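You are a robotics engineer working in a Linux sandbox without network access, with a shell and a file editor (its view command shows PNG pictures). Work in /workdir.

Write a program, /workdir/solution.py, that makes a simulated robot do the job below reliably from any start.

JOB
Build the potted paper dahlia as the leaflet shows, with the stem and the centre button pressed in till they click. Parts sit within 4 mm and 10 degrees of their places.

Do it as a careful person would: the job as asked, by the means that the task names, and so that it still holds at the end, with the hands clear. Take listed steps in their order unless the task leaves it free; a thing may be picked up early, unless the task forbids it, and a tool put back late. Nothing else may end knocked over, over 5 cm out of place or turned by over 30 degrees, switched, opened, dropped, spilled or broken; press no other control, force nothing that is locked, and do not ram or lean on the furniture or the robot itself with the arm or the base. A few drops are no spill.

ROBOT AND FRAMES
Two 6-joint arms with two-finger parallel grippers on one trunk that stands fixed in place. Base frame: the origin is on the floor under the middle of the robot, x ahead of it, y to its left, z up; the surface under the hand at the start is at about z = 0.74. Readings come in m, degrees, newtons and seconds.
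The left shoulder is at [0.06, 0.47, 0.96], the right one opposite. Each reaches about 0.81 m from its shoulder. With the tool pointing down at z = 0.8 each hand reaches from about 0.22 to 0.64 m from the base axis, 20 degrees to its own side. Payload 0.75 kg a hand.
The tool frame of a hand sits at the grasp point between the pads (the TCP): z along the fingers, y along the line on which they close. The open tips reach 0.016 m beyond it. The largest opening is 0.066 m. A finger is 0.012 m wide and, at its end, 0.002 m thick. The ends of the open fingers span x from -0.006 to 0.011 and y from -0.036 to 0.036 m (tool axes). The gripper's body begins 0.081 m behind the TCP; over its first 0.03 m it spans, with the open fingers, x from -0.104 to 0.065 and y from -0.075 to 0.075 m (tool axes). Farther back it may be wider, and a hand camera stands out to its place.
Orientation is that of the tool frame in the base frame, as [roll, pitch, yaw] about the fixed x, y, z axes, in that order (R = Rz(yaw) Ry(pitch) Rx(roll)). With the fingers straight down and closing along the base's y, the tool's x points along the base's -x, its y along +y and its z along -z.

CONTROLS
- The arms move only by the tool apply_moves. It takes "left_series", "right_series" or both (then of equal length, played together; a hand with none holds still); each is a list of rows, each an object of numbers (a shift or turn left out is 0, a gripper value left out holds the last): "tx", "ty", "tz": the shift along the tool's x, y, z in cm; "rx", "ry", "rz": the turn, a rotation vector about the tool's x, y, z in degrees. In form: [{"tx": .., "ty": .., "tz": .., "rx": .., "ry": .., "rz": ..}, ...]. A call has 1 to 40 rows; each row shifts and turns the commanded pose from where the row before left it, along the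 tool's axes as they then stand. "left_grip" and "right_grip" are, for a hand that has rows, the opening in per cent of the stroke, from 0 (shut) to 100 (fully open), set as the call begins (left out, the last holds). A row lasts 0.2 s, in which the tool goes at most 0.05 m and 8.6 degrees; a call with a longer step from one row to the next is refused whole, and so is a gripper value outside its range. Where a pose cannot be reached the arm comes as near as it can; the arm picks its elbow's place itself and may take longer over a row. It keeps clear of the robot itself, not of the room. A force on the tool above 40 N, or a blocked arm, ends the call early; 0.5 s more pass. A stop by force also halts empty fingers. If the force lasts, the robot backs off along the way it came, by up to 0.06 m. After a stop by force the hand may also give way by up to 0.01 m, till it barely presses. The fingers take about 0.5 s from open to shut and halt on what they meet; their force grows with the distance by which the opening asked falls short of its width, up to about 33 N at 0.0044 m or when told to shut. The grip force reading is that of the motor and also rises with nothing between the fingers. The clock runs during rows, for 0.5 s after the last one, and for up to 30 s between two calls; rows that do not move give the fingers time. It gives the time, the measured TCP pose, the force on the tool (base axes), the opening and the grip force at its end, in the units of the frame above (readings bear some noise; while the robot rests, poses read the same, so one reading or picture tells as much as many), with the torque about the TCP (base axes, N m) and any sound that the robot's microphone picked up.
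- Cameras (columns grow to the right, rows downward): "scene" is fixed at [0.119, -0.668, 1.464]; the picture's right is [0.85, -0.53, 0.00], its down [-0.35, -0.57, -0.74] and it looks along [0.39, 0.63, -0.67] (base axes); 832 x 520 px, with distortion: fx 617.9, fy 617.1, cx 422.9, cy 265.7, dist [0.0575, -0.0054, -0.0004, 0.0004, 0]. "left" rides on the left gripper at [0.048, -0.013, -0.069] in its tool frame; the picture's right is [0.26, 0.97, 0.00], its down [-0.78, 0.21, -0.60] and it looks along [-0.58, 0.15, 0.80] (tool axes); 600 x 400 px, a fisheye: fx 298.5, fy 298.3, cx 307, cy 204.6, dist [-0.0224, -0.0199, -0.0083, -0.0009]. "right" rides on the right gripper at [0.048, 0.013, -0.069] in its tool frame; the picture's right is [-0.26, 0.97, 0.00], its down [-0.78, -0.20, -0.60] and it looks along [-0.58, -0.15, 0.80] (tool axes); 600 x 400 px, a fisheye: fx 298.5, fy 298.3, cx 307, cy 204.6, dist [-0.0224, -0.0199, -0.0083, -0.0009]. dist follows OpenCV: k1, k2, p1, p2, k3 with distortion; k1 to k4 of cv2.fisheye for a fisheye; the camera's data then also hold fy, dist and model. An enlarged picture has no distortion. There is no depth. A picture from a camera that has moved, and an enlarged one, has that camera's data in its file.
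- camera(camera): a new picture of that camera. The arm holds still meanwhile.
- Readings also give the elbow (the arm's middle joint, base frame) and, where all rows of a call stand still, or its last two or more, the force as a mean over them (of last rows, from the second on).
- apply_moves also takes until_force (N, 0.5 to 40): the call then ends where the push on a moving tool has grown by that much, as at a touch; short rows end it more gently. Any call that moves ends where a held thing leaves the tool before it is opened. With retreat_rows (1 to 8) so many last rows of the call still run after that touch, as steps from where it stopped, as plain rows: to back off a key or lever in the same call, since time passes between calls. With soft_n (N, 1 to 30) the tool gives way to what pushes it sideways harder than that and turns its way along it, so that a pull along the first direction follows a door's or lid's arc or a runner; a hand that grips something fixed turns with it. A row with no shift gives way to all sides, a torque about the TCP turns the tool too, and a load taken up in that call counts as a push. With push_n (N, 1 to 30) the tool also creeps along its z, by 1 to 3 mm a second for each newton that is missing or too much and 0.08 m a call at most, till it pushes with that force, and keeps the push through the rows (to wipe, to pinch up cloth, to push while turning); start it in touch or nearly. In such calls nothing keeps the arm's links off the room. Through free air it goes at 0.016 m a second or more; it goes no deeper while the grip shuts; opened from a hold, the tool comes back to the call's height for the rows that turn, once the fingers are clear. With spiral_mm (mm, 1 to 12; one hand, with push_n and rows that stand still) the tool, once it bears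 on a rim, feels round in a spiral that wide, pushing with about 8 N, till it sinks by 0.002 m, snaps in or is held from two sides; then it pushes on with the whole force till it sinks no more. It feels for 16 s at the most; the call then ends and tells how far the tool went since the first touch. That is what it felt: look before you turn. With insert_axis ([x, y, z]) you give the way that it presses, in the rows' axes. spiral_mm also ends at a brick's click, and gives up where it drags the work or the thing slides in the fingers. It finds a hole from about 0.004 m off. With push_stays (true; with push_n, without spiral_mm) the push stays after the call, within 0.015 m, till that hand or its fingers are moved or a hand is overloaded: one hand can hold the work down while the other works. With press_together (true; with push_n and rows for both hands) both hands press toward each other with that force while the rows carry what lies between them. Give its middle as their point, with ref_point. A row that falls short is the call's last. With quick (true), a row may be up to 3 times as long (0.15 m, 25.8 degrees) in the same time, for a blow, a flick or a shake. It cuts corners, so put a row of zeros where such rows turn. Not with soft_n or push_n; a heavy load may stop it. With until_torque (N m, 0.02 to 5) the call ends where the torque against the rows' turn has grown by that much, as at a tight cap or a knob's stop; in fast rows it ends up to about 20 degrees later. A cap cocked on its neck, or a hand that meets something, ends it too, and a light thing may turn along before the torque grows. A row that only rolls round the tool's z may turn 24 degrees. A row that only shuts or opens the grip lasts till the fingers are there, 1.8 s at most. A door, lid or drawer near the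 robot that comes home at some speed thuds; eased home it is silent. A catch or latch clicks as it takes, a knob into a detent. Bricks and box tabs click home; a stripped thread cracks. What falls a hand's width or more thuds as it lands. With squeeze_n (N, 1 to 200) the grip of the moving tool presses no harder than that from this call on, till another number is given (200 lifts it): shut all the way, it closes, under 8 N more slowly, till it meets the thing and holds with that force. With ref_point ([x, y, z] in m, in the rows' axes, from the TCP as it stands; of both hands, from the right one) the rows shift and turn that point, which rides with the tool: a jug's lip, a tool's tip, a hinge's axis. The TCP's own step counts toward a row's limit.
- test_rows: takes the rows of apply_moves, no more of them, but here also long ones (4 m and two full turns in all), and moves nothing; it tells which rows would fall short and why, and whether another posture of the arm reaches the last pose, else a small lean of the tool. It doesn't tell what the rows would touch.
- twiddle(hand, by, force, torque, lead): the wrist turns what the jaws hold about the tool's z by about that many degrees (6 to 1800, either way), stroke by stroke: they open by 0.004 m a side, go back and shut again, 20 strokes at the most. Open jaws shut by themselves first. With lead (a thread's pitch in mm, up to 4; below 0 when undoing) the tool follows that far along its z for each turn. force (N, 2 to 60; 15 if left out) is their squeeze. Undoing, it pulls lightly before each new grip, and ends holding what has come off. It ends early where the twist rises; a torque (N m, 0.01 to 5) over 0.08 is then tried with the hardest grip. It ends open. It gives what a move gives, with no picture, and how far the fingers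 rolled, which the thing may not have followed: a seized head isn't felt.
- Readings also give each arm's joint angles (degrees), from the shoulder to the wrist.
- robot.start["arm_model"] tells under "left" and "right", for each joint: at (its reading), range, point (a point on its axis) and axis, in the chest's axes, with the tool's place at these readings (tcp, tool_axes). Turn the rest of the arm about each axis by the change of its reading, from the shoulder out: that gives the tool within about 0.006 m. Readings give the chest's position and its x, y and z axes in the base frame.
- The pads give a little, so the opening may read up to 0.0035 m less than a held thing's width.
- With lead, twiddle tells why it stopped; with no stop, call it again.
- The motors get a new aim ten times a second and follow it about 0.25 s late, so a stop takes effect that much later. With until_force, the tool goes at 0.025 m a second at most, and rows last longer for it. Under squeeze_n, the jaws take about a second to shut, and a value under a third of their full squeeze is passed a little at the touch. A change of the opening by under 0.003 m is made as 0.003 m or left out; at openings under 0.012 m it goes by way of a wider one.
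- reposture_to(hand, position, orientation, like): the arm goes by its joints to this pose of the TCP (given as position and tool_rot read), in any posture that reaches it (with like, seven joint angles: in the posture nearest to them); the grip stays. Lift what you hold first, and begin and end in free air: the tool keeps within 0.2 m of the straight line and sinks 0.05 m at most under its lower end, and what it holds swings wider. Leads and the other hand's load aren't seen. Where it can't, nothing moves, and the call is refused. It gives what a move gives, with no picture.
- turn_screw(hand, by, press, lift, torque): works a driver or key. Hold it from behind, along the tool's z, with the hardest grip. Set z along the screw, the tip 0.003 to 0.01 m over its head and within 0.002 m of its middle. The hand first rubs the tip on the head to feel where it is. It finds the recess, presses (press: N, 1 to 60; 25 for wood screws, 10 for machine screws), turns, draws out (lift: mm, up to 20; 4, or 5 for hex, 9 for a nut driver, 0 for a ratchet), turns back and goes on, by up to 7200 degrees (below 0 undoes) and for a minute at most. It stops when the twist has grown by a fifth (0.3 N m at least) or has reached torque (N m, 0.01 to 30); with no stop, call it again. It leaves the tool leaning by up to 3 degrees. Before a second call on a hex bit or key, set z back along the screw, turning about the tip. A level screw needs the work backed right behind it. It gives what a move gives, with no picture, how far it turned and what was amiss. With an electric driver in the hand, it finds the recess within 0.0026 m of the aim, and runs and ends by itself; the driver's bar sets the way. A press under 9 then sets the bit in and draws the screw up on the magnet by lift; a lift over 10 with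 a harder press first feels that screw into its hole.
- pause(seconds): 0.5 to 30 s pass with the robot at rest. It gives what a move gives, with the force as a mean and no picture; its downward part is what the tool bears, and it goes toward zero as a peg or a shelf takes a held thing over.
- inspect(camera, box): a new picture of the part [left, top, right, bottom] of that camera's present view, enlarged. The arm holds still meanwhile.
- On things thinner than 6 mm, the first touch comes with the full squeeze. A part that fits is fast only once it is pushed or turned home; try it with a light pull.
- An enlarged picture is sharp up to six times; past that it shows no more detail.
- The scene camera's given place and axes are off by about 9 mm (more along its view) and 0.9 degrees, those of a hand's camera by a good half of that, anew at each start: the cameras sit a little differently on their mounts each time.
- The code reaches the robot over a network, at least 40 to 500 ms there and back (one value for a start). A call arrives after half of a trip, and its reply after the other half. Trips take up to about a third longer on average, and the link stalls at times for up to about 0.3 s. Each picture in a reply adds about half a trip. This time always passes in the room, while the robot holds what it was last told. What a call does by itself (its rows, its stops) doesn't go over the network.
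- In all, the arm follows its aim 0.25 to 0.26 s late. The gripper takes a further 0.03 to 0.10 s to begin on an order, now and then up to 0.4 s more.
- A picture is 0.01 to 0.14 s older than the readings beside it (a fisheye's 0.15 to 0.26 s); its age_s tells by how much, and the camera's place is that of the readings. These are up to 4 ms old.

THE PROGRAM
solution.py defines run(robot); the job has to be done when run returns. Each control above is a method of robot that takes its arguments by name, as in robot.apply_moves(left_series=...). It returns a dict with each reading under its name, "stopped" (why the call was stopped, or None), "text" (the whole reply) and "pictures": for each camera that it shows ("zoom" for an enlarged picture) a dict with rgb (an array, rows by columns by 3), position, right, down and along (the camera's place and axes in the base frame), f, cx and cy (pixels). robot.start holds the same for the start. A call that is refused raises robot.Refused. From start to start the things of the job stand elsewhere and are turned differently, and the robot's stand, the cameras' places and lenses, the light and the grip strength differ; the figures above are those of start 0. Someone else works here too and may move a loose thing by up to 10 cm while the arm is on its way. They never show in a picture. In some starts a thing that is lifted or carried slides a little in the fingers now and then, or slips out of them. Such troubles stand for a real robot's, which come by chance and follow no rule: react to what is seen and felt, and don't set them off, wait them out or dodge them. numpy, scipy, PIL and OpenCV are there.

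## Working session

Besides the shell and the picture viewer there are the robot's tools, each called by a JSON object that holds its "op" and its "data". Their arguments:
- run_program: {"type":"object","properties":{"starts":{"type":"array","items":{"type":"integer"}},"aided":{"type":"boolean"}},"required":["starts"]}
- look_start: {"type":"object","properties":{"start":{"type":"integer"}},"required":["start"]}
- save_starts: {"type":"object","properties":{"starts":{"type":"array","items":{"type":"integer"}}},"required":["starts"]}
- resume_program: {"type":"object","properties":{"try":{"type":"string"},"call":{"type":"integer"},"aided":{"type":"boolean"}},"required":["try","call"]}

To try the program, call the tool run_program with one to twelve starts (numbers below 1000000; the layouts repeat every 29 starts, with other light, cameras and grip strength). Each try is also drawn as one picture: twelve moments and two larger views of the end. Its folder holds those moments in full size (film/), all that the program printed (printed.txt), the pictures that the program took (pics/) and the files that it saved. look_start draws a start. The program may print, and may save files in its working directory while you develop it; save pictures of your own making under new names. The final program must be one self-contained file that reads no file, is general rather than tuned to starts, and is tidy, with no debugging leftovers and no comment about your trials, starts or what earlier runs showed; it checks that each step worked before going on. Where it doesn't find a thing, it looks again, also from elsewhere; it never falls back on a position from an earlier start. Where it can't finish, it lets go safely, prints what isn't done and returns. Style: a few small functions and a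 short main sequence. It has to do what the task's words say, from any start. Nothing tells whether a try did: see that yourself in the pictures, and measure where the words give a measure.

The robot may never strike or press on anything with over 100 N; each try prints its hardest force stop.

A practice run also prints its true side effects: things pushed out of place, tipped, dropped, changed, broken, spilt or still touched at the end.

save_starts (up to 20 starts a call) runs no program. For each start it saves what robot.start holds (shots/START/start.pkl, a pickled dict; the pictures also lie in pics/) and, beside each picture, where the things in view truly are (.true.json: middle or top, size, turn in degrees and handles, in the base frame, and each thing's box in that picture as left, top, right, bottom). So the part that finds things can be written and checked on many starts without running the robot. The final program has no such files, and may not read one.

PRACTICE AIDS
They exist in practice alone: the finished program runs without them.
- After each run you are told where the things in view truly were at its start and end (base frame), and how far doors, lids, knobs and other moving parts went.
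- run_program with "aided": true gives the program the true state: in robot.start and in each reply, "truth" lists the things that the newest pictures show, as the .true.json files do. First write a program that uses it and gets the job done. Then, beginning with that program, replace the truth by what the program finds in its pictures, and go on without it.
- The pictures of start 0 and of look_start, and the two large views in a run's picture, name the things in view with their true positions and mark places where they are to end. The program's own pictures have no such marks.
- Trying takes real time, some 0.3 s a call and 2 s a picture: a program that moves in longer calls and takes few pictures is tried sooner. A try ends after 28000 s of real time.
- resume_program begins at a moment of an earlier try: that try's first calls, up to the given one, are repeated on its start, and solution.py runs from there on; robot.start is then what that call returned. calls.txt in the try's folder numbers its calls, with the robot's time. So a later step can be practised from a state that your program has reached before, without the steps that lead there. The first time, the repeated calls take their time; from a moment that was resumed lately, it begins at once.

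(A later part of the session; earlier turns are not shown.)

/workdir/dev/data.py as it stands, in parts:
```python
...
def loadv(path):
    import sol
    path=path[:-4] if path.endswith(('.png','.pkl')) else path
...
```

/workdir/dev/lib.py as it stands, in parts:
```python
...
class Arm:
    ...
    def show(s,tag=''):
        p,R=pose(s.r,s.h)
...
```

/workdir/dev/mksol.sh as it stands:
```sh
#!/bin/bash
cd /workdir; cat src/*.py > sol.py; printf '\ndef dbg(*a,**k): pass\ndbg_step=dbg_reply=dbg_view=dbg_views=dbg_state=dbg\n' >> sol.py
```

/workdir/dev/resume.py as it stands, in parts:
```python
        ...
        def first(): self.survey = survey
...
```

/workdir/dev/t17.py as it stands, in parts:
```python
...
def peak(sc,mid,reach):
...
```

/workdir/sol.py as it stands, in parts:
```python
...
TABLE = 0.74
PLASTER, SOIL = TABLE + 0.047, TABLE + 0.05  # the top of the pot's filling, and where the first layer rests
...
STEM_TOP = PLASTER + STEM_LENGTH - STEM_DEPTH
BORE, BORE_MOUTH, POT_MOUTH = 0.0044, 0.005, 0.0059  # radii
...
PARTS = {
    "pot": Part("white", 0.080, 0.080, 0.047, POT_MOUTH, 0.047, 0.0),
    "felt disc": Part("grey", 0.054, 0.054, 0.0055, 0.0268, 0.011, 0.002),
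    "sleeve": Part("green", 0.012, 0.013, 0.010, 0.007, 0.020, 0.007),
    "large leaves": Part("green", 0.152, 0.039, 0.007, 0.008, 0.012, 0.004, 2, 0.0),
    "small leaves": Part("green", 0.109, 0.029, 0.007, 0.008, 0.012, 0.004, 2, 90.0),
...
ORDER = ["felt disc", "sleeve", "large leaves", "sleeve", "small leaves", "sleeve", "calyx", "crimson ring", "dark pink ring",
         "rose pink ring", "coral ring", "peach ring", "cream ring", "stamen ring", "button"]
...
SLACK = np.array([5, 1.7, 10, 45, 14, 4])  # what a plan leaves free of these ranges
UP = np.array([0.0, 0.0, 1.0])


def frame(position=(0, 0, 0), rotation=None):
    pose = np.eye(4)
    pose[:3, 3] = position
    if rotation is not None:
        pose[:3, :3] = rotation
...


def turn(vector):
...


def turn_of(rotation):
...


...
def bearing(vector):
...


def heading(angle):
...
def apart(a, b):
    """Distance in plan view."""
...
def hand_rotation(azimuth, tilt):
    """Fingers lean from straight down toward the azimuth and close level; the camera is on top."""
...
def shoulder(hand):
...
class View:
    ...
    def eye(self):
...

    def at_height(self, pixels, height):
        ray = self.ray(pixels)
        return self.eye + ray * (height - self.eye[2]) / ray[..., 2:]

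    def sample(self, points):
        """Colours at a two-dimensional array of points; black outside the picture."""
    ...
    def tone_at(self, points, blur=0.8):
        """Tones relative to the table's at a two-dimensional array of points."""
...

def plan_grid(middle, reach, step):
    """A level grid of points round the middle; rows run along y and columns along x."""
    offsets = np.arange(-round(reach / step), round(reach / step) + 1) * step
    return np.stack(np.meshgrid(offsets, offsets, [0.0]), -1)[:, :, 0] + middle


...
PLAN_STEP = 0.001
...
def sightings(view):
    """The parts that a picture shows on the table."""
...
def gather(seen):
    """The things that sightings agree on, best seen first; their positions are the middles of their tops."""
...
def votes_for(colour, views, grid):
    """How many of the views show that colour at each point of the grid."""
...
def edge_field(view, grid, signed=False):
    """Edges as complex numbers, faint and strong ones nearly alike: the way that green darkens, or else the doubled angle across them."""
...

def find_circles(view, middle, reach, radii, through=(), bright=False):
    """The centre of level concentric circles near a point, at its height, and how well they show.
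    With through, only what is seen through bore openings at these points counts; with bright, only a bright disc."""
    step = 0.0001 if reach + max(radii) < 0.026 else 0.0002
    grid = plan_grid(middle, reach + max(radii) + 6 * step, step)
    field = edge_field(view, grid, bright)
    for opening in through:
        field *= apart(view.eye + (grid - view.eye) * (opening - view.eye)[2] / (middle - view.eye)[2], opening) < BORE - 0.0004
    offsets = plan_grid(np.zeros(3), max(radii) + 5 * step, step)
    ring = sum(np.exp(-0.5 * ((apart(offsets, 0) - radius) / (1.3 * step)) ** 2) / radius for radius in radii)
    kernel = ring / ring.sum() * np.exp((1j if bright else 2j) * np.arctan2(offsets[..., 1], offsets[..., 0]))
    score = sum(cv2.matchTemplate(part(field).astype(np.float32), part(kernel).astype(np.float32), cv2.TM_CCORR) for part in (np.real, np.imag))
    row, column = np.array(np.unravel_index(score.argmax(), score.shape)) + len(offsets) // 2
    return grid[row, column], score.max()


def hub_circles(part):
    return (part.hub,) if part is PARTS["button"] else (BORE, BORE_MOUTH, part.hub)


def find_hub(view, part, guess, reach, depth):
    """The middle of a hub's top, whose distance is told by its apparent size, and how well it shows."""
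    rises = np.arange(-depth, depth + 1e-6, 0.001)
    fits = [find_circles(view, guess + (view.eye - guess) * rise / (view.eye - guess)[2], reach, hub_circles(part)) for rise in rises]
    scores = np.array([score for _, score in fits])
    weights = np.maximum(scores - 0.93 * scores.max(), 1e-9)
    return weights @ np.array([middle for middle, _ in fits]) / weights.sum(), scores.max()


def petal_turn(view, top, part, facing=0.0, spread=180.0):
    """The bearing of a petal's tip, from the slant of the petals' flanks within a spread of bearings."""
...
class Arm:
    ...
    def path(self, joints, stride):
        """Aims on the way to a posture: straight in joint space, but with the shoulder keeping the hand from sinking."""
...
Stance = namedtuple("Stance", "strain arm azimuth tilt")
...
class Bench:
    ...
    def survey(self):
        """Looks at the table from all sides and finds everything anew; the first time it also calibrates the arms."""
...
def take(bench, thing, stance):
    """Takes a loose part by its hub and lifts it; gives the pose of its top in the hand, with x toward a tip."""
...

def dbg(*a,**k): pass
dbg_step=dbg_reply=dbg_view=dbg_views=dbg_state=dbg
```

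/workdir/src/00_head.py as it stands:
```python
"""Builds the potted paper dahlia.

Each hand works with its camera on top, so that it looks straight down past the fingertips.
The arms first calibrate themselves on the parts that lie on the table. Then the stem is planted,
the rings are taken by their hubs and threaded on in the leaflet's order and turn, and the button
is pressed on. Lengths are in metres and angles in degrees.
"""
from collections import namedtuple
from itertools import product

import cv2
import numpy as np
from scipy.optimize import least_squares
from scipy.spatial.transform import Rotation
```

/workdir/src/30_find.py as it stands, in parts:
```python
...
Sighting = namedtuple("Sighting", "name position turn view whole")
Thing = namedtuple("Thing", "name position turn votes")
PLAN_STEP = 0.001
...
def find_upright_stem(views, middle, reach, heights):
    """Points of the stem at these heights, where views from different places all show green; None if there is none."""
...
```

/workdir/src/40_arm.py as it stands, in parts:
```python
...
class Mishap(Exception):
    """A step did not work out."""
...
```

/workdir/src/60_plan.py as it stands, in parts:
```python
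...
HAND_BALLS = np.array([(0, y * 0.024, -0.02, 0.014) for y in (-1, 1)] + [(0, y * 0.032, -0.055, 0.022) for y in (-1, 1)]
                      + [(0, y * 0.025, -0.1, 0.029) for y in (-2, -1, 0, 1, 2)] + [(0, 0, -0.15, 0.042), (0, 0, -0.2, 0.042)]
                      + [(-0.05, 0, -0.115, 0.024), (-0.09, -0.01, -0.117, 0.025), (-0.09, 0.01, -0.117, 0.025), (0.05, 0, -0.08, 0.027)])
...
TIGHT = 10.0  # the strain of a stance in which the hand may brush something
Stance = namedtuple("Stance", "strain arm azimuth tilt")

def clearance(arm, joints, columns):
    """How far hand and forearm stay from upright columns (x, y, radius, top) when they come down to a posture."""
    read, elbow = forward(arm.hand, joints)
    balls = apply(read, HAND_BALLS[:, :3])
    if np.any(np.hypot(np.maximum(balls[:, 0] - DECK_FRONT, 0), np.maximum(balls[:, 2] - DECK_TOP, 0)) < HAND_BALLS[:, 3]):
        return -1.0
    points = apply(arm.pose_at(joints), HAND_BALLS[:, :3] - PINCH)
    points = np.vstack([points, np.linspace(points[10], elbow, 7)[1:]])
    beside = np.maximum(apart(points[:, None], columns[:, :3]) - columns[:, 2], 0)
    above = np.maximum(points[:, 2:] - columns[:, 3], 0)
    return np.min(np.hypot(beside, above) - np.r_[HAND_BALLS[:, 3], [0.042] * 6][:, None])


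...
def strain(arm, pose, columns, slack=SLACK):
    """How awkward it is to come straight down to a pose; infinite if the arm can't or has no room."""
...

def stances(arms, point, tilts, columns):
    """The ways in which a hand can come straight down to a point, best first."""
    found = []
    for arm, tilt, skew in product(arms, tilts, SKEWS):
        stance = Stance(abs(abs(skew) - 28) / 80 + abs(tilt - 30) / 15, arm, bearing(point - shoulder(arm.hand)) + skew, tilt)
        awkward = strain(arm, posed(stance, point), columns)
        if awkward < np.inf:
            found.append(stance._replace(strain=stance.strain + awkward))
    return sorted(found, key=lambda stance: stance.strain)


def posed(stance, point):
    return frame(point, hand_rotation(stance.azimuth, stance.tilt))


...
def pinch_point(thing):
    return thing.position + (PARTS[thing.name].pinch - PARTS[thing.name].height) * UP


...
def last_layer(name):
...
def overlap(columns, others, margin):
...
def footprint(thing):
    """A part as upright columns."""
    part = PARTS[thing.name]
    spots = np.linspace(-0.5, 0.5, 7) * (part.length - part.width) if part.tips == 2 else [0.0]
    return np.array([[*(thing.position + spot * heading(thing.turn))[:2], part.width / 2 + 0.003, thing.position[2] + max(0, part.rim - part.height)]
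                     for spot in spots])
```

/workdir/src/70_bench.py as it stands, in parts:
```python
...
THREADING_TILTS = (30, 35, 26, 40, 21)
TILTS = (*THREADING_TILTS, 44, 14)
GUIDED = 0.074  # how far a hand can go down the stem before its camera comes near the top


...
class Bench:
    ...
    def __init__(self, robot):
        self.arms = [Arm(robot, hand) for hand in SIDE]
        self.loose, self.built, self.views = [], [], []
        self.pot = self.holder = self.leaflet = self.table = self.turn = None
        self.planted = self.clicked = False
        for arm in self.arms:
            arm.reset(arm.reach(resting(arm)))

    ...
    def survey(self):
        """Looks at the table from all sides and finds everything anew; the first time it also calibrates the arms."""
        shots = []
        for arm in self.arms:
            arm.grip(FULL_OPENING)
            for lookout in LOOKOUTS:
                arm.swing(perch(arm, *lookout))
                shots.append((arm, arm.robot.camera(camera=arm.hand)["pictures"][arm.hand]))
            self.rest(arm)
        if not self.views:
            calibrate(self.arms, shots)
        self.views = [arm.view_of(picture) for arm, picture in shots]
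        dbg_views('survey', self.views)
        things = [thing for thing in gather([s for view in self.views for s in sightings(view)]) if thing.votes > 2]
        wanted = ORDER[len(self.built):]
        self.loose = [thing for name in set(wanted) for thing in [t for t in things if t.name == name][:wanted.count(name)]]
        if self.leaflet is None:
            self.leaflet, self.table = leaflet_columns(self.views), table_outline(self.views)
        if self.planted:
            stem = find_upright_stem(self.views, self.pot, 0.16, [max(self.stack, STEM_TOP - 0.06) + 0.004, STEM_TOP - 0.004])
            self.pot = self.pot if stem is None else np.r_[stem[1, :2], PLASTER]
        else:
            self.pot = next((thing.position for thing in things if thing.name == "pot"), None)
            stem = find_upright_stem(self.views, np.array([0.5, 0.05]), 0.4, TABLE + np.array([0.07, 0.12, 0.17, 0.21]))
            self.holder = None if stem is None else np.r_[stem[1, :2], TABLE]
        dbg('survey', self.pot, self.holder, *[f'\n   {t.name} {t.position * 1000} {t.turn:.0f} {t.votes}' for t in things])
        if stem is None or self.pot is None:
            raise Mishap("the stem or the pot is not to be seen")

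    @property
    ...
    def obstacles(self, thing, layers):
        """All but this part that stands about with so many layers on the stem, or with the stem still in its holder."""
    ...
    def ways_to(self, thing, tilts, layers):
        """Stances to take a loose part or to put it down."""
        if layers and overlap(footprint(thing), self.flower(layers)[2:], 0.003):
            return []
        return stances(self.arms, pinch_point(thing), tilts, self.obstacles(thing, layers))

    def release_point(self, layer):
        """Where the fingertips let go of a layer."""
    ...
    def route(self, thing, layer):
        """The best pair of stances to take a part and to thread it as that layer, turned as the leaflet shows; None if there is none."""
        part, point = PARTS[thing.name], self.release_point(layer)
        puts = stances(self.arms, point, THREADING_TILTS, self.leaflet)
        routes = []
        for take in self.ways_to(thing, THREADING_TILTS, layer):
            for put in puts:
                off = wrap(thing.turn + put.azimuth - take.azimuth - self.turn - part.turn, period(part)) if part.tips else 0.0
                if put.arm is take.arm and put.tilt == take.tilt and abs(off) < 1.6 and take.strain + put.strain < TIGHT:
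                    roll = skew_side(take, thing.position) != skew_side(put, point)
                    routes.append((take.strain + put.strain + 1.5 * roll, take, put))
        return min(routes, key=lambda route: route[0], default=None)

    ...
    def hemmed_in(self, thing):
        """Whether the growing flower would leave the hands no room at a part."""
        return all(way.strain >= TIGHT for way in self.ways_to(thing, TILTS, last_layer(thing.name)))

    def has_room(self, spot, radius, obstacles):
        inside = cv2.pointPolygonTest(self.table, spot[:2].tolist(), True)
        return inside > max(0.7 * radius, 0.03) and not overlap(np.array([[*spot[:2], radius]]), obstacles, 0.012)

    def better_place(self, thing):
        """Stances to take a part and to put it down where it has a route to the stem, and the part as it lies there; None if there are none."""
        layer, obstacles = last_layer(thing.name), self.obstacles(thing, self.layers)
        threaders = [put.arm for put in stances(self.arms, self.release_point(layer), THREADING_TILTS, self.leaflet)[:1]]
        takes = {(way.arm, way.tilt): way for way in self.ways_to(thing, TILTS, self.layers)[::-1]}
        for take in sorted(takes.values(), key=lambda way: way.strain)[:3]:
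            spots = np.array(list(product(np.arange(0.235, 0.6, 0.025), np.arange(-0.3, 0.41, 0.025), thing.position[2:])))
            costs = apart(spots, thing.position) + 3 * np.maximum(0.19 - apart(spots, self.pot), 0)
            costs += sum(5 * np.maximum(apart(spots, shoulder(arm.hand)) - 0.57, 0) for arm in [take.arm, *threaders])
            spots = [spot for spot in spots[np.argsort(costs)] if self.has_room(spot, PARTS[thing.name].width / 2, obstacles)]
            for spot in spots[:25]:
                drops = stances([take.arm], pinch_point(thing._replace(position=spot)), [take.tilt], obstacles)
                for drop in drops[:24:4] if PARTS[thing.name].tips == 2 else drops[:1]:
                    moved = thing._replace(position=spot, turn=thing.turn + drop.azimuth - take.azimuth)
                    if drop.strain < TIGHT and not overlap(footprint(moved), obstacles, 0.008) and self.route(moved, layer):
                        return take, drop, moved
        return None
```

```bash
cd /workdir
python - <<'EOF'
import re
p='src/10_geometry.py'; s=open(p).read()
s=s.replace('UP = np.array([0.0, 0.0, 1.0])\n','UP = np.array([0.0, 0.0, 1.0])\nLEVEL = np.eye(3)\n'); open(p,'w').write(s)
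p='src/20_view.py'; s=open(p).read()
s=s.replace('''def plan_grid(middle, reach, step):
    """A level grid of points round the middle; rows run along y and columns along x."""
    offsets = np.arange(-round(reach / step), round(reach / step) + 1) * step
    return np.stack(np.meshgrid(offsets, offsets, [0.0]), -1)[:, :, 0] + middle
''','''def plan_grid(middle, reach, step, lean=LEVEL):
    """A grid of points round the middle; if it is level, rows run along y and columns along x."""
    offsets = np.arange(-round(reach / step), round(reach / step) + 1) * step
    return middle + offsets[:, None] * lean[:, 0] + offsets[:, None, None] * lean[:, 1]
''')
s=s.replace('''    def at_height(self, pixels, height):
        ray = self.ray(pixels)
        return self.eye + ray * (height - self.eye[2]) / ray[..., 2:]

''','')
open(p,'w').write(s)
p='src/30_find.py'; s=open(p).read()
s=s.replace('Thing = namedtuple("Thing", "name position turn votes")','Thing = namedtuple("Thing", "name position turn votes lean", defaults=(0, LEVEL))'); open(p,'w').write(s)
p='src/35_fine.py'; s=open(p).read()
a=s.index('def find_circles'); b=s.index('def hub_circles')
s=s[:a]+'''def circle_scores(field, grid, radii, order=2):
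    """How well concentric circles show in a field of edges round each inner point of its grid, and those points."""
    step = np.linalg.norm(grid[0, 1] - grid[0, 0])
    offsets = plan_grid(np.zeros(3), max(radii) + 4 * step, step)
    ring = sum(np.exp(-0.5 * ((apart(offsets, 0) - radius) / (1.3 * step)) ** 2) / radius for radius in radii)
    kernel = ring / ring.sum() * np.exp(1j * order * np.arctan2(offsets[..., 1], offsets[..., 0]))
    score = sum(cv2.matchTemplate(part(field).astype(np.float32), part(kernel).astype(np.float32), cv2.TM_CCORR) for part in (np.real, np.imag))
    inner = slice(len(offsets) // 2, -(len(offsets) // 2))
    return score, grid[inner, inner]


def best_of(scores, points):
    return points.reshape(-1, 3)[scores.argmax()], scores.max()


def find_circles(view, middle, reach, radii, through=(), bright=False, lean=LEVEL):
    """The centre of concentric circles near a point, in its plane, and how well they show.
    With through, only what is seen through bore openings at these points counts; with bright, only a bright disc."""
    step = 0.0001 if reach + max(radii) < 0.026 else 0.0002
    grid = plan_grid(middle, reach + max(radii) + 5 * step, step, lean)
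    field = edge_field(view, grid, bright)
    for opening in through:
        field *= apart(view.eye + (grid - view.eye) * (opening - view.eye)[2] / (middle - view.eye)[2], opening) < BORE - 0.0004
    return best_of(*circle_scores(field, grid, radii, 1 if bright else 2))


'''+s[b:]
s=s.replace('def find_hub(view, part, guess, reach, depth):','def find_hub(view, part, guess, reach, depth, lean=LEVEL):')
s=s.replace('reach, hub_circles(part)) for rise in rises]','reach, hub_circles(part), lean=lean) for rise in rises]')
open(p,'w').write(s)
EOF
grep -n at_height src/*.py dev/*.py | head -3
cat > src/37_fallen.py <<'EOF'


# ---------------------------------------------------------------- parts that have fallen

def shared_edges(views, grid):
    """The mean of the edges in those views that look down on a grid."""
    total, count = np.zeros(grid.shape[:2], complex), 0
    for view in views:
        sees = apart(grid, view.eye) < (view.eye - grid)[..., 2]
        if sees.any():
            sees &= view.sample(grid).any(axis=-1)
            total, count = total + sees * edge_field(view, grid), count + sees
    return total / np.maximum(count, 3)


def hub_near(views, guess, radii, lean=LEVEL, reach=0.003):
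    """The middle of a hub's top on which the views agree, and how well it shows."""
    grids = [plan_grid(guess + rise * UP, reach + max(radii) + 0.002, 0.0004, lean) for rise in (-0.003, -0.001, 0.001, 0.003)]
    return max((best_of(*circle_scores(shared_edges(views, grid), grid, radii)) for grid in grids), key=lambda fit: fit[1])
EOF
dev/mksol.sh
cat > dev/t27.py <<'EOF'
import sys,time; sys.path.insert(0,'/workdir/dev'); from data import *
from sol import *
import re
np.set_printoptions(precision=2,suppress=True,linewidth=200)
# profile of hub circles on the stem axis for each survey with a planted stem
for d in sys.argv[1:]:
    fs=sorted(glob.glob(f'runs/{d}/v/*survey.pkl')); lines=open(f'runs/{d}/out.txt').read().split('\n'); n=0; built=0; planted=False; last=None
    for l in lines:
        if ' planted ' in l: planted=True
        if ' release ' in l: built+=1
        if ' survey [' in l:
            pot=np.array([float(x) for x in l.split('[')[1].split(']')[0].split()])
            if planted and built!=last:
                last=built; vs=[loadv(p)[0] for p in fs[18*n:18*n+18]]
                stack=SOIL+sum(PARTS[x].height for x in ORDER[:built])
                pot=find_upright_stem(vs,pot,0.05,[max(stack,STEM_TOP-0.06)+0.004,STEM_TOP-0.004])[1]
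                out=[]
                for k in range(max(1,built-1),min(built+3,16)):
                    z=SOIL+sum(PARTS[x].height for x in ORDER[:k]); p,s=hub_near(vs,np.r_[pot[:2],z],(PARTS[ORDER[k-1]].hub,),reach=0.005)
                    out.append('%s%s %.2f dz%.0f'%('*' if k==built else '',ORDER[k-1][:6],s,(p[2]-z)*1000))
                print(d,built,' | '.join(out))
            n+=1
EOF
python dev/t27.py 026_start1 026_start3 026_start5 026_start7 025_start6 $(ls -d runs/025_* | grep -v start6 | sed 's/runs.//')
```

```text
026_start1 10 dark p 0.38 dz3 | *rose p 0.48 dz-1 | coral  0.20 dz-3 | peach  0.17 dz3
026_start3 7 sleeve 0.72 dz3 | *calyx 1.07 dz-3 | crimso 0.42 dz-3 | dark p 0.23 dz-3
026_start3 8 calyx 0.91 dz-1 | *crimso 0.87 dz-3 | dark p 0.45 dz-3 | rose p 0.13 dz-3
026_start7 8 calyx 0.56 dz3 | *crimso 0.63 dz-3 | dark p 0.24 dz-3 | rose p 0.12 dz-3
025_start6 4 large  0.53 dz-3 | *sleeve 0.82 dz-3 | small  0.29 dz-3 | sleeve 0.08 dz-3
025_start6 5 sleeve 0.73 dz3 | *small  0.96 dz-1 | sleeve 0.16 dz3 | calyx 0.14 dz1
025_start1 1 *felt d 1.72 dz-3 | sleeve 0.14 dz-1 | large  0.08 dz-3
```

```bash
cd /workdir && python - <<'EOF'
p='src/05_kit.py'; s=open(p).read()
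s=s.rstrip('\n')+'''
# the hubs' tones relative to the table's
TONES = {"felt disc": (0.0, -0.11, -0.9), "crimson ring": (1.0, -0.72, -1.2), "dark pink ring": (0.7, -0.58, -0.63),
         "rose pink ring": (0.38, -0.38, -0.27), "coral ring": (0.25, -0.05, -0.1), "peach ring": (0.06, -0.04, 0.12),
         "cream ring": (-0.06, -0.1, 0.1), "stamen ring": (0.07, 1.17, 0.0), "button": (0.22, 0.08, -0.8),
         **{name: (-0.3, 0.28, -0.4) for name, part in PARTS.items() if part.colour == "green"}}
'''
open(p,'w').write(s)
EOF
cat > src/37_fallen.py <<'EOF'


# ---------------------------------------------------------------- parts that have fallen

LEANS = np.array([(x, y, 0) for x, y in product(range(-40, 41, 8), repeat=2) if np.hypot(x, y) < 45])


def looking_down(views, point):
    return [view for view in views if apart(point, view.eye) < 1.1 * (view.eye - point)[2] and view.sample(point[None, None]).any()]


def round_things(views, middle, reach, heights):
    """Points at which the views agree on something round like a hub, best first."""
    peaks, found = [], []
    for height in heights:
        grid = plan_grid(np.r_[middle[:2], height], reach, PLAN_STEP)
        sees = [(apart(grid, view.eye) < 0.9 * (view.eye[2] - height)) & view.sample(grid).any(axis=-1) for view in views]
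        field = sum(mask * edge_field(view, grid) for view, mask in zip(views, sees) if mask.any()) / np.maximum(sum(sees), 3)
        scores, points = circle_scores(field + 0j, grid, np.arange(0.004, 0.0101, 0.001))
        best = (scores > 0.75) & (scores == cv2.dilate(scores, np.ones((15, 15))))
        peaks.extend(zip(scores[best], points[best]))
    for _, point in sorted(peaks, key=lambda peak: -peak[0]):
        if all(np.linalg.norm((point - other) * (1, 1, 0.4)) > 0.012 for other in found):
            found.append(point)
    return found


def tone_misfit(views, top, name):
    """How unlike that part's hub the colour round a point is."""
    ring = top + (PARTS[name].hub + BORE_MOUTH) / 2 * heading(np.arange(0, 360, 15.0))[None]
    tones_seen = [view.tone_at(ring, 0.3)[0] for view in looking_down(views, top)]
    return np.linalg.norm((np.median(np.vstack(tones_seen), axis=0) - TONES[name]) * (1, 1, 0.25)) if tones_seen else np.inf


def leaning(views, name, guess):
    """A part whose hub is near a point, with its lean; None if no such hub shows."""
    part, views, fits = PARTS[name], looking_down(views, guess), []
    radii = (part.hub,) if name == "button" else (BORE_MOUTH - 0.0003, min(part.hub, 0.011))
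    for lean in LEANS:
        grids = [plan_grid(guess + rise * UP, max(radii) + 0.0045, 0.0004, turn(lean)) for rise in (-0.003, -0.001, 0.001, 0.003)]
        fits.append(max((best_of(*circle_scores(sum(edge_field(view, grid) for view in views) / len(views), grid, radii)) for grid in grids),
                        key=lambda fit: fit[1]))
    tops, scores = map(np.array, zip(*fits))
    weights = np.maximum(scores - 0.95 * scores.max(), 0)
    top, lean = weights @ tops / weights.sum(), turn(weights @ LEANS / weights.sum())
    bearings = np.arange(0, 360, 4.0)
    green = votes_for("green", views, top + np.array([0.2, 0.3, 0.4])[:, None, None] * part.length * heading(bearings) @ lean.T).sum(axis=0)
    dbg('leaning', name, top * 1000, turn_of(lean), scores.max())
    return Thing(name, top, 0.5 * bearing(green @ heading(2 * bearings)), 0, lean) if scores.max() > 0.95 else None


def on_its_side(views, thing):
    """A sleeve as it lies if it has fallen over, else None."""
    part, views = PARTS[thing.name], looking_down(views, thing.position)
    grid = plan_grid(np.r_[thing.position[:2], TABLE + part.hub], 0.025, 0.0005)
    inside = grid[votes_for(part.colour, views, grid) > 0.75 * len(views)]
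    if len(inside) < 100:
        return None
    spreads, axes = np.linalg.eigh(np.cov(inside[:, :2].T))
    dbg('side', inside.mean(axis=0) * 1000, np.sqrt(12 * spreads) * 1000, bearing(axes[:, 1]), len(views))
    along = np.r_[axes[:, 1], 0]
    return inside.mean(axis=0), along
EOF
dev/mksol.sh; sed -i 's/^def dbg(\*a,\*\*k): pass/def dbg(*a,**k): pass/' sol.py
cat > dev/t28.py <<'EOF'
import sys,time; sys.path.insert(0,'/workdir/dev'); from data import *
import sol; from sol import *
sol.dbg=lambda *a:print('   ',*[('%.2f'%x if isinstance(x,(float,np.floating)) else x) for x in a])
np.set_printoptions(precision=1,suppress=True,linewidth=200)
for d in sys.argv[1:]:
    fs=sorted(glob.glob(f'runs/{d}/v/*survey.pkl'))[-18:]; vs=[loadv(p)[0] for p in fs]
    things=[t for t in gather([s for v in vs for s in sightings(v)]) if t.votes>2]; print(d)
    for t in things:
        if t.name in('sleeve',): on_its_side(vs,t)
EOF
python dev/t28.py 028_start3 028_start1 028_start6 026_start5 026_start7 027_start3
```

```text
028_start3
    side [340.2 168.3 747. ] [10.7 12. ] 117.04 13
    side [359.  235.1 747. ] [ 6.8 20.2] 104.97 12
028_start1
    side [502.7 164.3 747. ] [10.8 11.3] 133.25 13
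028_start6
    side [364.2 -79.5 747. ] [10.  12.1] 84.68 16
    side [481.4  67.2 747. ] [11. 12.] 111.09 15
    side [541.9 -87.7 747. ] [10.6 11.3] 115.84 15
026_start5
    side [457.9 -57.7 747. ] [ 9.9 11.9] 82.11 16
    side [439.2 132.  747. ] [10.5 12.3] 102.50 13
    side [470.7 -94.8 747. ] [10.5 11.8] 86.26 15
026_start7
027_start3
    side [298.7  -6.6 747. ] [10.1 11.1] 84.01 18
    side [340.5 168.  747. ] [10.8 12.2] 117.08 13
```

```bash
cd /workdir && cat > dev/t29.py <<'EOF'
import sys,time; sys.path.insert(0,'/workdir/dev'); from data import *
import sol; from sol import *
np.set_printoptions(precision=1,suppress=True,linewidth=200)
vs=[loadv(p)[0] for p in sorted(glob.glob('runs/028_start3/v/*survey.pkl'))[-18:]]
p=np.array([.359,.2351,.747]); near=sorted(looking_down(vs,p),key=lambda v:apart(v.eye,p)); g=plan_grid(p,0.025,0.00025)
ims=[v.sample(g) for v in near[:3]]+[votes_for('green',near,g)*20]
for d in ('026_start5',):
    vs=[loadv(p)[0] for p in sorted(glob.glob(f'runs/{d}/v/*survey.pkl'))[:18]]
    b=[t for t in gather([s for v in vs for s in sightings(v)]) if t.name=='button'][0].position
    near=sorted(vs,key=lambda v:apart(v.eye,b)); g=plan_grid(b-0.009*UP,0.025,0.00025); ims+=[v.sample(g) for v in (near[0],near[8])]
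    for f in sorted(glob.glob(f'runs/{d}/v/*hover.png'))[-1:]+sorted(glob.glob(f'runs/{d}/v/*bore.png'))[-1:]: ims.append(cv2.resize(cv2.imread(f)[:,:,::-1],(201,201),interpolation=cv2.INTER_AREA))
grid(ims,4)
EOF
python dev/t29.py
cat > dev/t30.py <<'EOF'
import sys,time; sys.path.insert(0,'/workdir/dev'); from data import *
import sol; from sol import *
np.set_printoptions(precision=1,suppress=True,linewidth=200)
for d in sys.argv[1:]:
    fs=sorted(glob.glob(f'runs/{d}/v/*survey.pkl'))[-18:]; vs=[loadv(p)[0] for p in fs]
    things=[t for t in gather([s for v in vs for s in sightings(v)]) if t.votes>2]; t0=time.time()
    hubs=round_things(vs,np.array([0.45,0.06]),0.4,np.arange(0.749,0.79,0.005)); print(d,'%.0fs'%(time.time()-t0),len(hubs))
    for h in hubs:
        t=min(things,key=lambda t:apart(t.position,h)); m={n:tone_misfit(vs,h,n) for n in TONES}; n=min(m,key=m.get)
        print('  ',(h*1000).round().astype(int),t.name[:7] if apart(t.position,h)<0.008 else '-','|',n[:7],'%.2f'%m[n],'own %.2f'%m[t.name] if apart(t.position,h)<0.008 and t.name in m else '')
EOF
python dev/t30.py 028_start1 028_start3
```

```text
028_start1 30s 29
   [688   7 774] - | peach r 0.11 
   [530 130 754] button | button 0.01 own 0.01
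   [ 375 -190  749] rose pi | rose pi 0.02 own 0.02
   [277 -56 749] stamen  | stamen  0.09 own 0.09
   [502 165 759] sleeve | sleeve 0.13 own 0.13
   [271  -7 759] sleeve | sleeve 0.18 own 0.18
   [463  25 789] pot | cream r 0.15 
   [415  99 769] crimson | crimson 0.01 own 0.01
   [ 499 -131  749] peach r | peach r 0.01 own 0.01
   [248 -84 759] sleeve | sleeve 0.16 own 0.16
   [ 621 -247  749] dark pi | dark pi 0.01 own 0.01
   [431 171 749] - | cream r 0.01 
   [695 210 754] - | peach r 0.26 
   [478 239 749] coral r | coral r 0.03 own 0.03
   [250  78 749] - | large l 0.11 
   [588 198 749] large l | calyx 0.11 own 0.12
   [262  62 749] - | large l 0.12 
   [262  94 749] - | large l 0.10 
   [265  78 749] calyx | sleeve 0.20 own 0.21
   [281  68 749] - | sleeve 0.10 
   [807  15 764] - | cream r 0.14 
   [ 475 -246  749] small l | calyx 0.06 own 0.08
   [572   6 774] - | peach r 0.18 
   [281  88 749] - | large l 0.10 
   [709 215 789] - | coral r 0.25 
   [790  67 764] - | cream r 0.15 
   [349  20 749] felt di | felt di 0.02 own 0.02
   [803  65 749] - | cream r 0.14 
   [777  55 764] - | cream r 0.14 
028_start3 31s 28
   [304  91 749] cream r | cream r 0.04 own 0.04
   [612   2 774] - | peach r 0.10 
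   [341 168 759] sleeve | sleeve 0.12 own 0.12
   [533  46 749] stamen  | stamen  0.02 own 0.02
   [435  70 789] pot | cream r 0.15 
   [ 490 -126  749] dark pi | dark pi 0.02 own 0.02
   [421 180 749] peach r | peach r 0.04 own 0.04
   [ 240 -153  749] rose pi | rose pi 0.00 own 0.00
   [429 297 754] sleeve | sleeve 0.13 own 0.13
   [369 298 754] button | button 0.04 own 0.04
   [270 392 749] crimson | crimson 0.09 own 0.09
   [ 371 -139  749] small l | calyx 0.15 own 0.19
   [225 232 749] - | sleeve 0.14 
   [ 550 -292  754] - | rose pi 0.16 
   [232 213 749] - | sleeve 0.13 
   [611 205 754] - | cream r 0.22 
   [224 124 749] felt di | felt di 0.02 own 0.02
   [540 147 774] - | peach r 0.21 
   [239 228 749] calyx | calyx 0.21 own 0.21
   [253 215 749] - | felt di 0.12 
   [241 245 749] - | sleeve 0.12 
   [541 317 749] large l | calyx 0.08 own 0.12
   [415 395 749] coral r | coral r 0.06 own 0.06
   [258 234 749] - | felt di 0.12 
   [735   3 754] - | cream r 0.16 
   [355 238 749] sleeve | large l 0.10 own 0.10
   [704  11 769] - | cream r 0.15 
   [ 357 -181  749] - | felt di 0.24 
```

View /workdir/view/a.png

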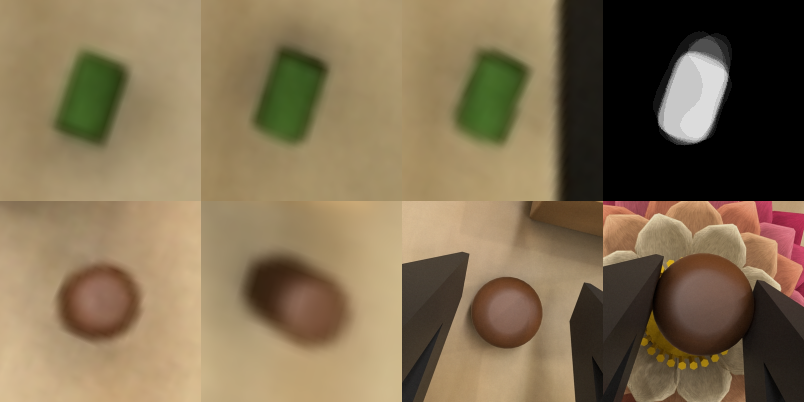

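```bash
cd /workdir && python - <<'EOF'
def sub(p,*pairs):
    s=open(p).read()
    for a,b in pairs:
        assert s.count(a)==1,(p,a,s.count(a))
        s=s.replace(a,b)
    open(p,'w').write(s)
s=open('src/37_fallen.py').read(); s=s[:s.index('def leaning')]
s+='''def leaning(views, name, guess):
    """A part whose hub is near a point, with its lean; None if no such hub shows."""
    part, views, fits = PARTS[name], looking_down(views, guess), []
    radii = (part.hub,) if name == "button" else (BORE_MOUTH - 0.0003, part.hub)
    for lean in LEANS:
        grids = [plan_grid(guess + rise * UP, max(radii) + 0.0045, 0.0004, turn(lean)) for rise in (-0.003, -0.001, 0.001, 0.003)]
        fits.append(max((best_of(*circle_scores(sum(edge_field(view, grid) for view in views) / len(views), grid, radii)) for grid in grids),
                        key=lambda fit: fit[1]))
    tops, scores = map(np.array, zip(*fits))
    weights = np.maximum(scores - 0.95 * scores.max(), 1e-9)
    top, lean = weights @ tops / weights.sum(), turn(weights @ LEANS / weights.sum())
    dbg('leaning', name, top * 1000, turn_of(lean), scores.max(), len(views))
    return Thing(name, top, turn_in(views, part, top, lean), 0, lean) if scores.max() > 0.9 else None


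def turn_in(views, part, top, lean):
    """The rough bearing of a tip."""
    if part.tips > 2:
        return petal_turn(min(views, key=lambda view: apart(view.eye, top)), top, part)
    bearings = np.arange(0, 360, 4.0)
    green = votes_for("green", views, top + np.array([0.2, 0.3, 0.4])[:, None, None] * part.length * heading(bearings) @ lean.T)
    return 0.5 * bearing(green.sum(axis=0) @ heading(2 * bearings))


def toppled(views, thing):
    """A sleeve as it lies on its side, with one of its ends for its top; None if it stands."""
    part, views = PARTS[thing.name], looking_down(views, thing.position)
    grid = plan_grid(np.r_[thing.position[:2], TABLE + part.hub], 0.02, 0.0005)
    votes = votes_for(part.colour, views, grid)
    inside = grid[votes >= 0.65 * votes.max()]
    spreads, axes = np.linalg.eigh(np.cov(inside[:, :2].T))
    dbg('side', inside.mean(axis=0) * 1000, np.sqrt(12 * spreads) * 1000, bearing(axes[:, 1]), len(views))
    if np.sqrt(12 * spreads[1]) < 0.85 * part.height:
        return None
    lean = turn(90 * heading(bearing(axes[:, 1]) + 90))
    return thing._replace(position=inside.mean(axis=0) + lean[:, 2] * part.height / 2, lean=lean)


def lying(thing):
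    return thing.lean[2, 2] < 0.5


def reversed_ends(thing):
    return thing._replace(position=thing.position - thing.lean[:, 2] * PARTS[thing.name].height, lean=thing.lean.T)


def askew(thing):
    """Whether a part rests on something else or has fallen over."""
    return thing.lean[2, 2] < np.cos(np.radians(11)) or thing.position[2] > TABLE + PARTS[thing.name].height + 0.0045
'''
s=s.replace('scores > 0.75','scores > 0.85')
open('src/37_fallen.py','w').write(s)
sub('src/60_plan.py',
('Stance = namedtuple("Stance", "strain arm azimuth tilt")','Stance = namedtuple("Stance", "strain arm azimuth tilt lean")  # the angles are taken in the axes of a leaning part'),
('''    points = np.vstack([points, np.linspace(points[10], elbow, 7)[1:]])
''','''    if np.any(points[4:, 2] - HAND_BALLS[4:, 3] < TABLE + 0.003):
        return -1.0
    points = np.vstack([points, np.linspace(points[10], elbow, 7)[1:]])
'''),
('def stances(arms, point, tilts, columns):','def stances(arms, point, tilts, columns, lean=LEVEL):'),
('''        stance = Stance(abs(abs(skew) - 28) / 80 + abs(tilt - 30) / 15, arm, bearing(point - shoulder(arm.hand)) + skew, tilt)
        awkward = strain(arm, posed(stance, point), columns)
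''','''        stance = Stance(abs(abs(skew) - 28) / 80 + abs(abs(tilt) - 30) / 15, arm, bearing(point - shoulder(arm.hand)) + skew, tilt, lean)
        roll = abs(posed(stance, point)[2, 1])
        awkward = 3 * roll + strain(arm, posed(stance, point), columns) if roll < (0.1 if tilt < 0 else 0.6) else np.inf
'''),
('    return frame(point, hand_rotation(stance.azimuth, stance.tilt))','    return frame(point, stance.lean @ hand_rotation(stance.azimuth, stance.tilt))'),
('''    return thing.position + (PARTS[thing.name].pinch - PARTS[thing.name].height) * UP
''','''    part = PARTS[thing.name]
    return thing.position - (0.4 * part.height if lying(thing) else part.height - part.pinch) * thing.lean[:, 2]
'''),
('''    spots = np.linspace(-0.5, 0.5, 7)''','''    spots = np.linspace(-0.5, 0.5, 7)'''),
)
sub('src/70_bench.py',
('TILTS = (*THREADING_TILTS, 44, 14)\n','TILTS = (*THREADING_TILTS, 44, 14)\nSIDEWAYS_TILTS = (-47, -53, -60, -70)\n'),
('''        self.planted = self.clicked = False
''','''        self.planted = self.clicked = False
        self.handled, self.offered = None, False  # the name of the part that was taken last, and whether it has got to the stem
'''),
('''        wanted = ORDER[len(self.built):]
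        self.loose = [thing for name in set(wanted) for thing in [t for t in things if t.name == name][:wanted.count(name)]]
''',''),
('''        if stem is None or self.pot is None:
            raise Mishap("the stem or the pot is not to be seen")
''','''        if self.holder is None or self.pot is None:
            raise Mishap("the stem or the pot is not to be seen")
        self.find_parts(things)

    def find_parts(self, things):
        """Lists the parts that are still wanted. One that shows badly, or may have fallen, is sought by its hub."""
        wanted = ORDER[len(self.built):]
        seen = [thing for name in set(wanted) for thing in [t for t in things if t.name == name][:wanted.count(name)]]
        self.loose = [toppled(self.views, t) or t if t.name == "sleeve" else t for t in seen if t.name != self.handled or t.name == "sleeve"]
        hubs = self.stray_hubs() if self.lost else []
        for misfit, name, index in sorted((tone_misfit(self.views, hub, name), name, index) for name in set(self.lost) for index, hub in enumerate(hubs)):
            if misfit < 0.25 and name in self.lost and all(np.linalg.norm(t.position - hubs[index]) > 0.008 for t in self.loose):
                self.loose.extend(filter(None, [leaning(self.views, name, hubs[index])]))
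        self.loose.extend(t for t in seen if t.name in self.lost and t.name != "sleeve")
        if self.offered and self.handled in self.lost and tone_misfit(self.views, self.seat, self.handled) < 0.35:
            self.count_in(self.handled)
        dbg('parts', 'lost', self.lost, 'built', len(self.built), [(t.name, t.position * 1000, turn_of(t.lean)) for t in self.loose if askew(t)])
        self.offered = False

    def stray_hubs(self):
        """Round things on the table and on the flower, apart from the holes of the pot and the holder."""
        hubs = round_things(self.views, np.array([0.45, 0.06]), 0.4, TABLE + np.arange(0.009, 0.05, 0.005))
        hubs += round_things(self.views, self.pot, 0.11, np.arange(SOIL + 0.004, self.stack + 0.04, 0.005))
        return [hub for hub in hubs if apart(hub, np.array([self.pot, self.holder])).min() > 0.01 and self.inside(hub) > -0.005]

    def count_in(self, name):
        self.built, self.handled, self.offered = [*self.built, name], None, False
        self.clicked = self.clicked and name != "button"

    @property
    def lost(self):
        return list((Counter(ORDER[len(self.built):]) - Counter(thing.name for thing in self.loose)).elements())

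    @property
    def seat(self):
        """Where the next layer's top belongs."""
        return np.r_[self.pot[:2], self.stack + PARTS[ORDER[len(self.built)]].height]
'''),
('''        """Stances to take a loose part or to put it down."""
        if layers and overlap(footprint(thing), self.flower(layers)[2:], 0.003):
            return []
        return stances(self.arms, pinch_point(thing), tilts, self.obstacles(thing, layers))
''','''        """Stances to take a loose part."""
        return stances(self.arms, pinch_point(thing), SIDEWAYS_TILTS if lying(thing) else tilts, self.obstacles(thing, layers), thing.lean)

    def way_out(self, thing, layers):
        """The shift that gets a part out from under the flower."""
        outward, flower = heading(bearing(thing.position - self.pot)), self.flower(layers or 0)[2:]
        shift = np.zeros(3)
        while overlap(footprint(thing._replace(position=thing.position + shift)), flower[flower[:, 3] > thing.position[2]], 0.003):
            shift = shift + 0.005 * outward
        return shift
'''),
('''        part, point = PARTS[thing.name], self.release_point(layer)
''','''        if askew(thing) or self.way_out(thing, layer).any():
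            return None
        part, point = PARTS[thing.name], self.release_point(layer)
'''),
('''        return all(way.strain >= TIGHT for way in self.ways_to(thing, TILTS, last_layer(thing.name)))

    def has_room(self, spot, radius, obstacles):
        inside = cv2.pointPolygonTest(self.table, spot[:2].tolist(), True)
        return inside > max(0.7 * radius, 0.03) and not overlap(np.array([[*spot[:2], radius]]), obstacles, 0.012)
''','''        layer = last_layer(thing.name)
        return self.way_out(thing, layer).any() or all(way.strain >= TIGHT for way in self.ways_to(thing, TILTS, layer))

    def inside(self, spot):
        """How far a spot is from the table's edge."""
        return cv2.pointPolygonTest(self.table, spot[:2].tolist(), True)

    def has_room(self, spot, radius, obstacles):
        return self.inside(spot) > max(0.7 * radius, 0.03) and not overlap(np.array([[*spot[:2], radius]]), obstacles, 0.012)
'''),
('thing.position[2:])))\n','[TABLE + PARTS[thing.name].height])))\n'),
('''                drops = stances([take.arm], pinch_point(thing._replace(position=spot)), [take.tilt], obstacles)
''','''                tilts = [take.tilt, take.tilt + 10, take.tilt + 18] if lying(thing) else [take.tilt]
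                drops = stances([take.arm], pinch_point(Thing(thing.name, spot, 0.0)), tilts, obstacles)
'''),
('moved = thing._replace(position=spot, turn=thing.turn + drop.azimuth - take.azimuth)','moved = Thing(thing.name, spot, thing.turn + drop.azimuth - take.azimuth)'),
)
sub('src/00_head.py',('from collections import namedtuple','from collections import Counter, namedtuple'))
EOF
grep -n "self.loose.extend(filter" src/70_bench.py
```

```text
93:                self.loose.extend(filter(None, [leaning(self.views, name, hubs[index])]))
```

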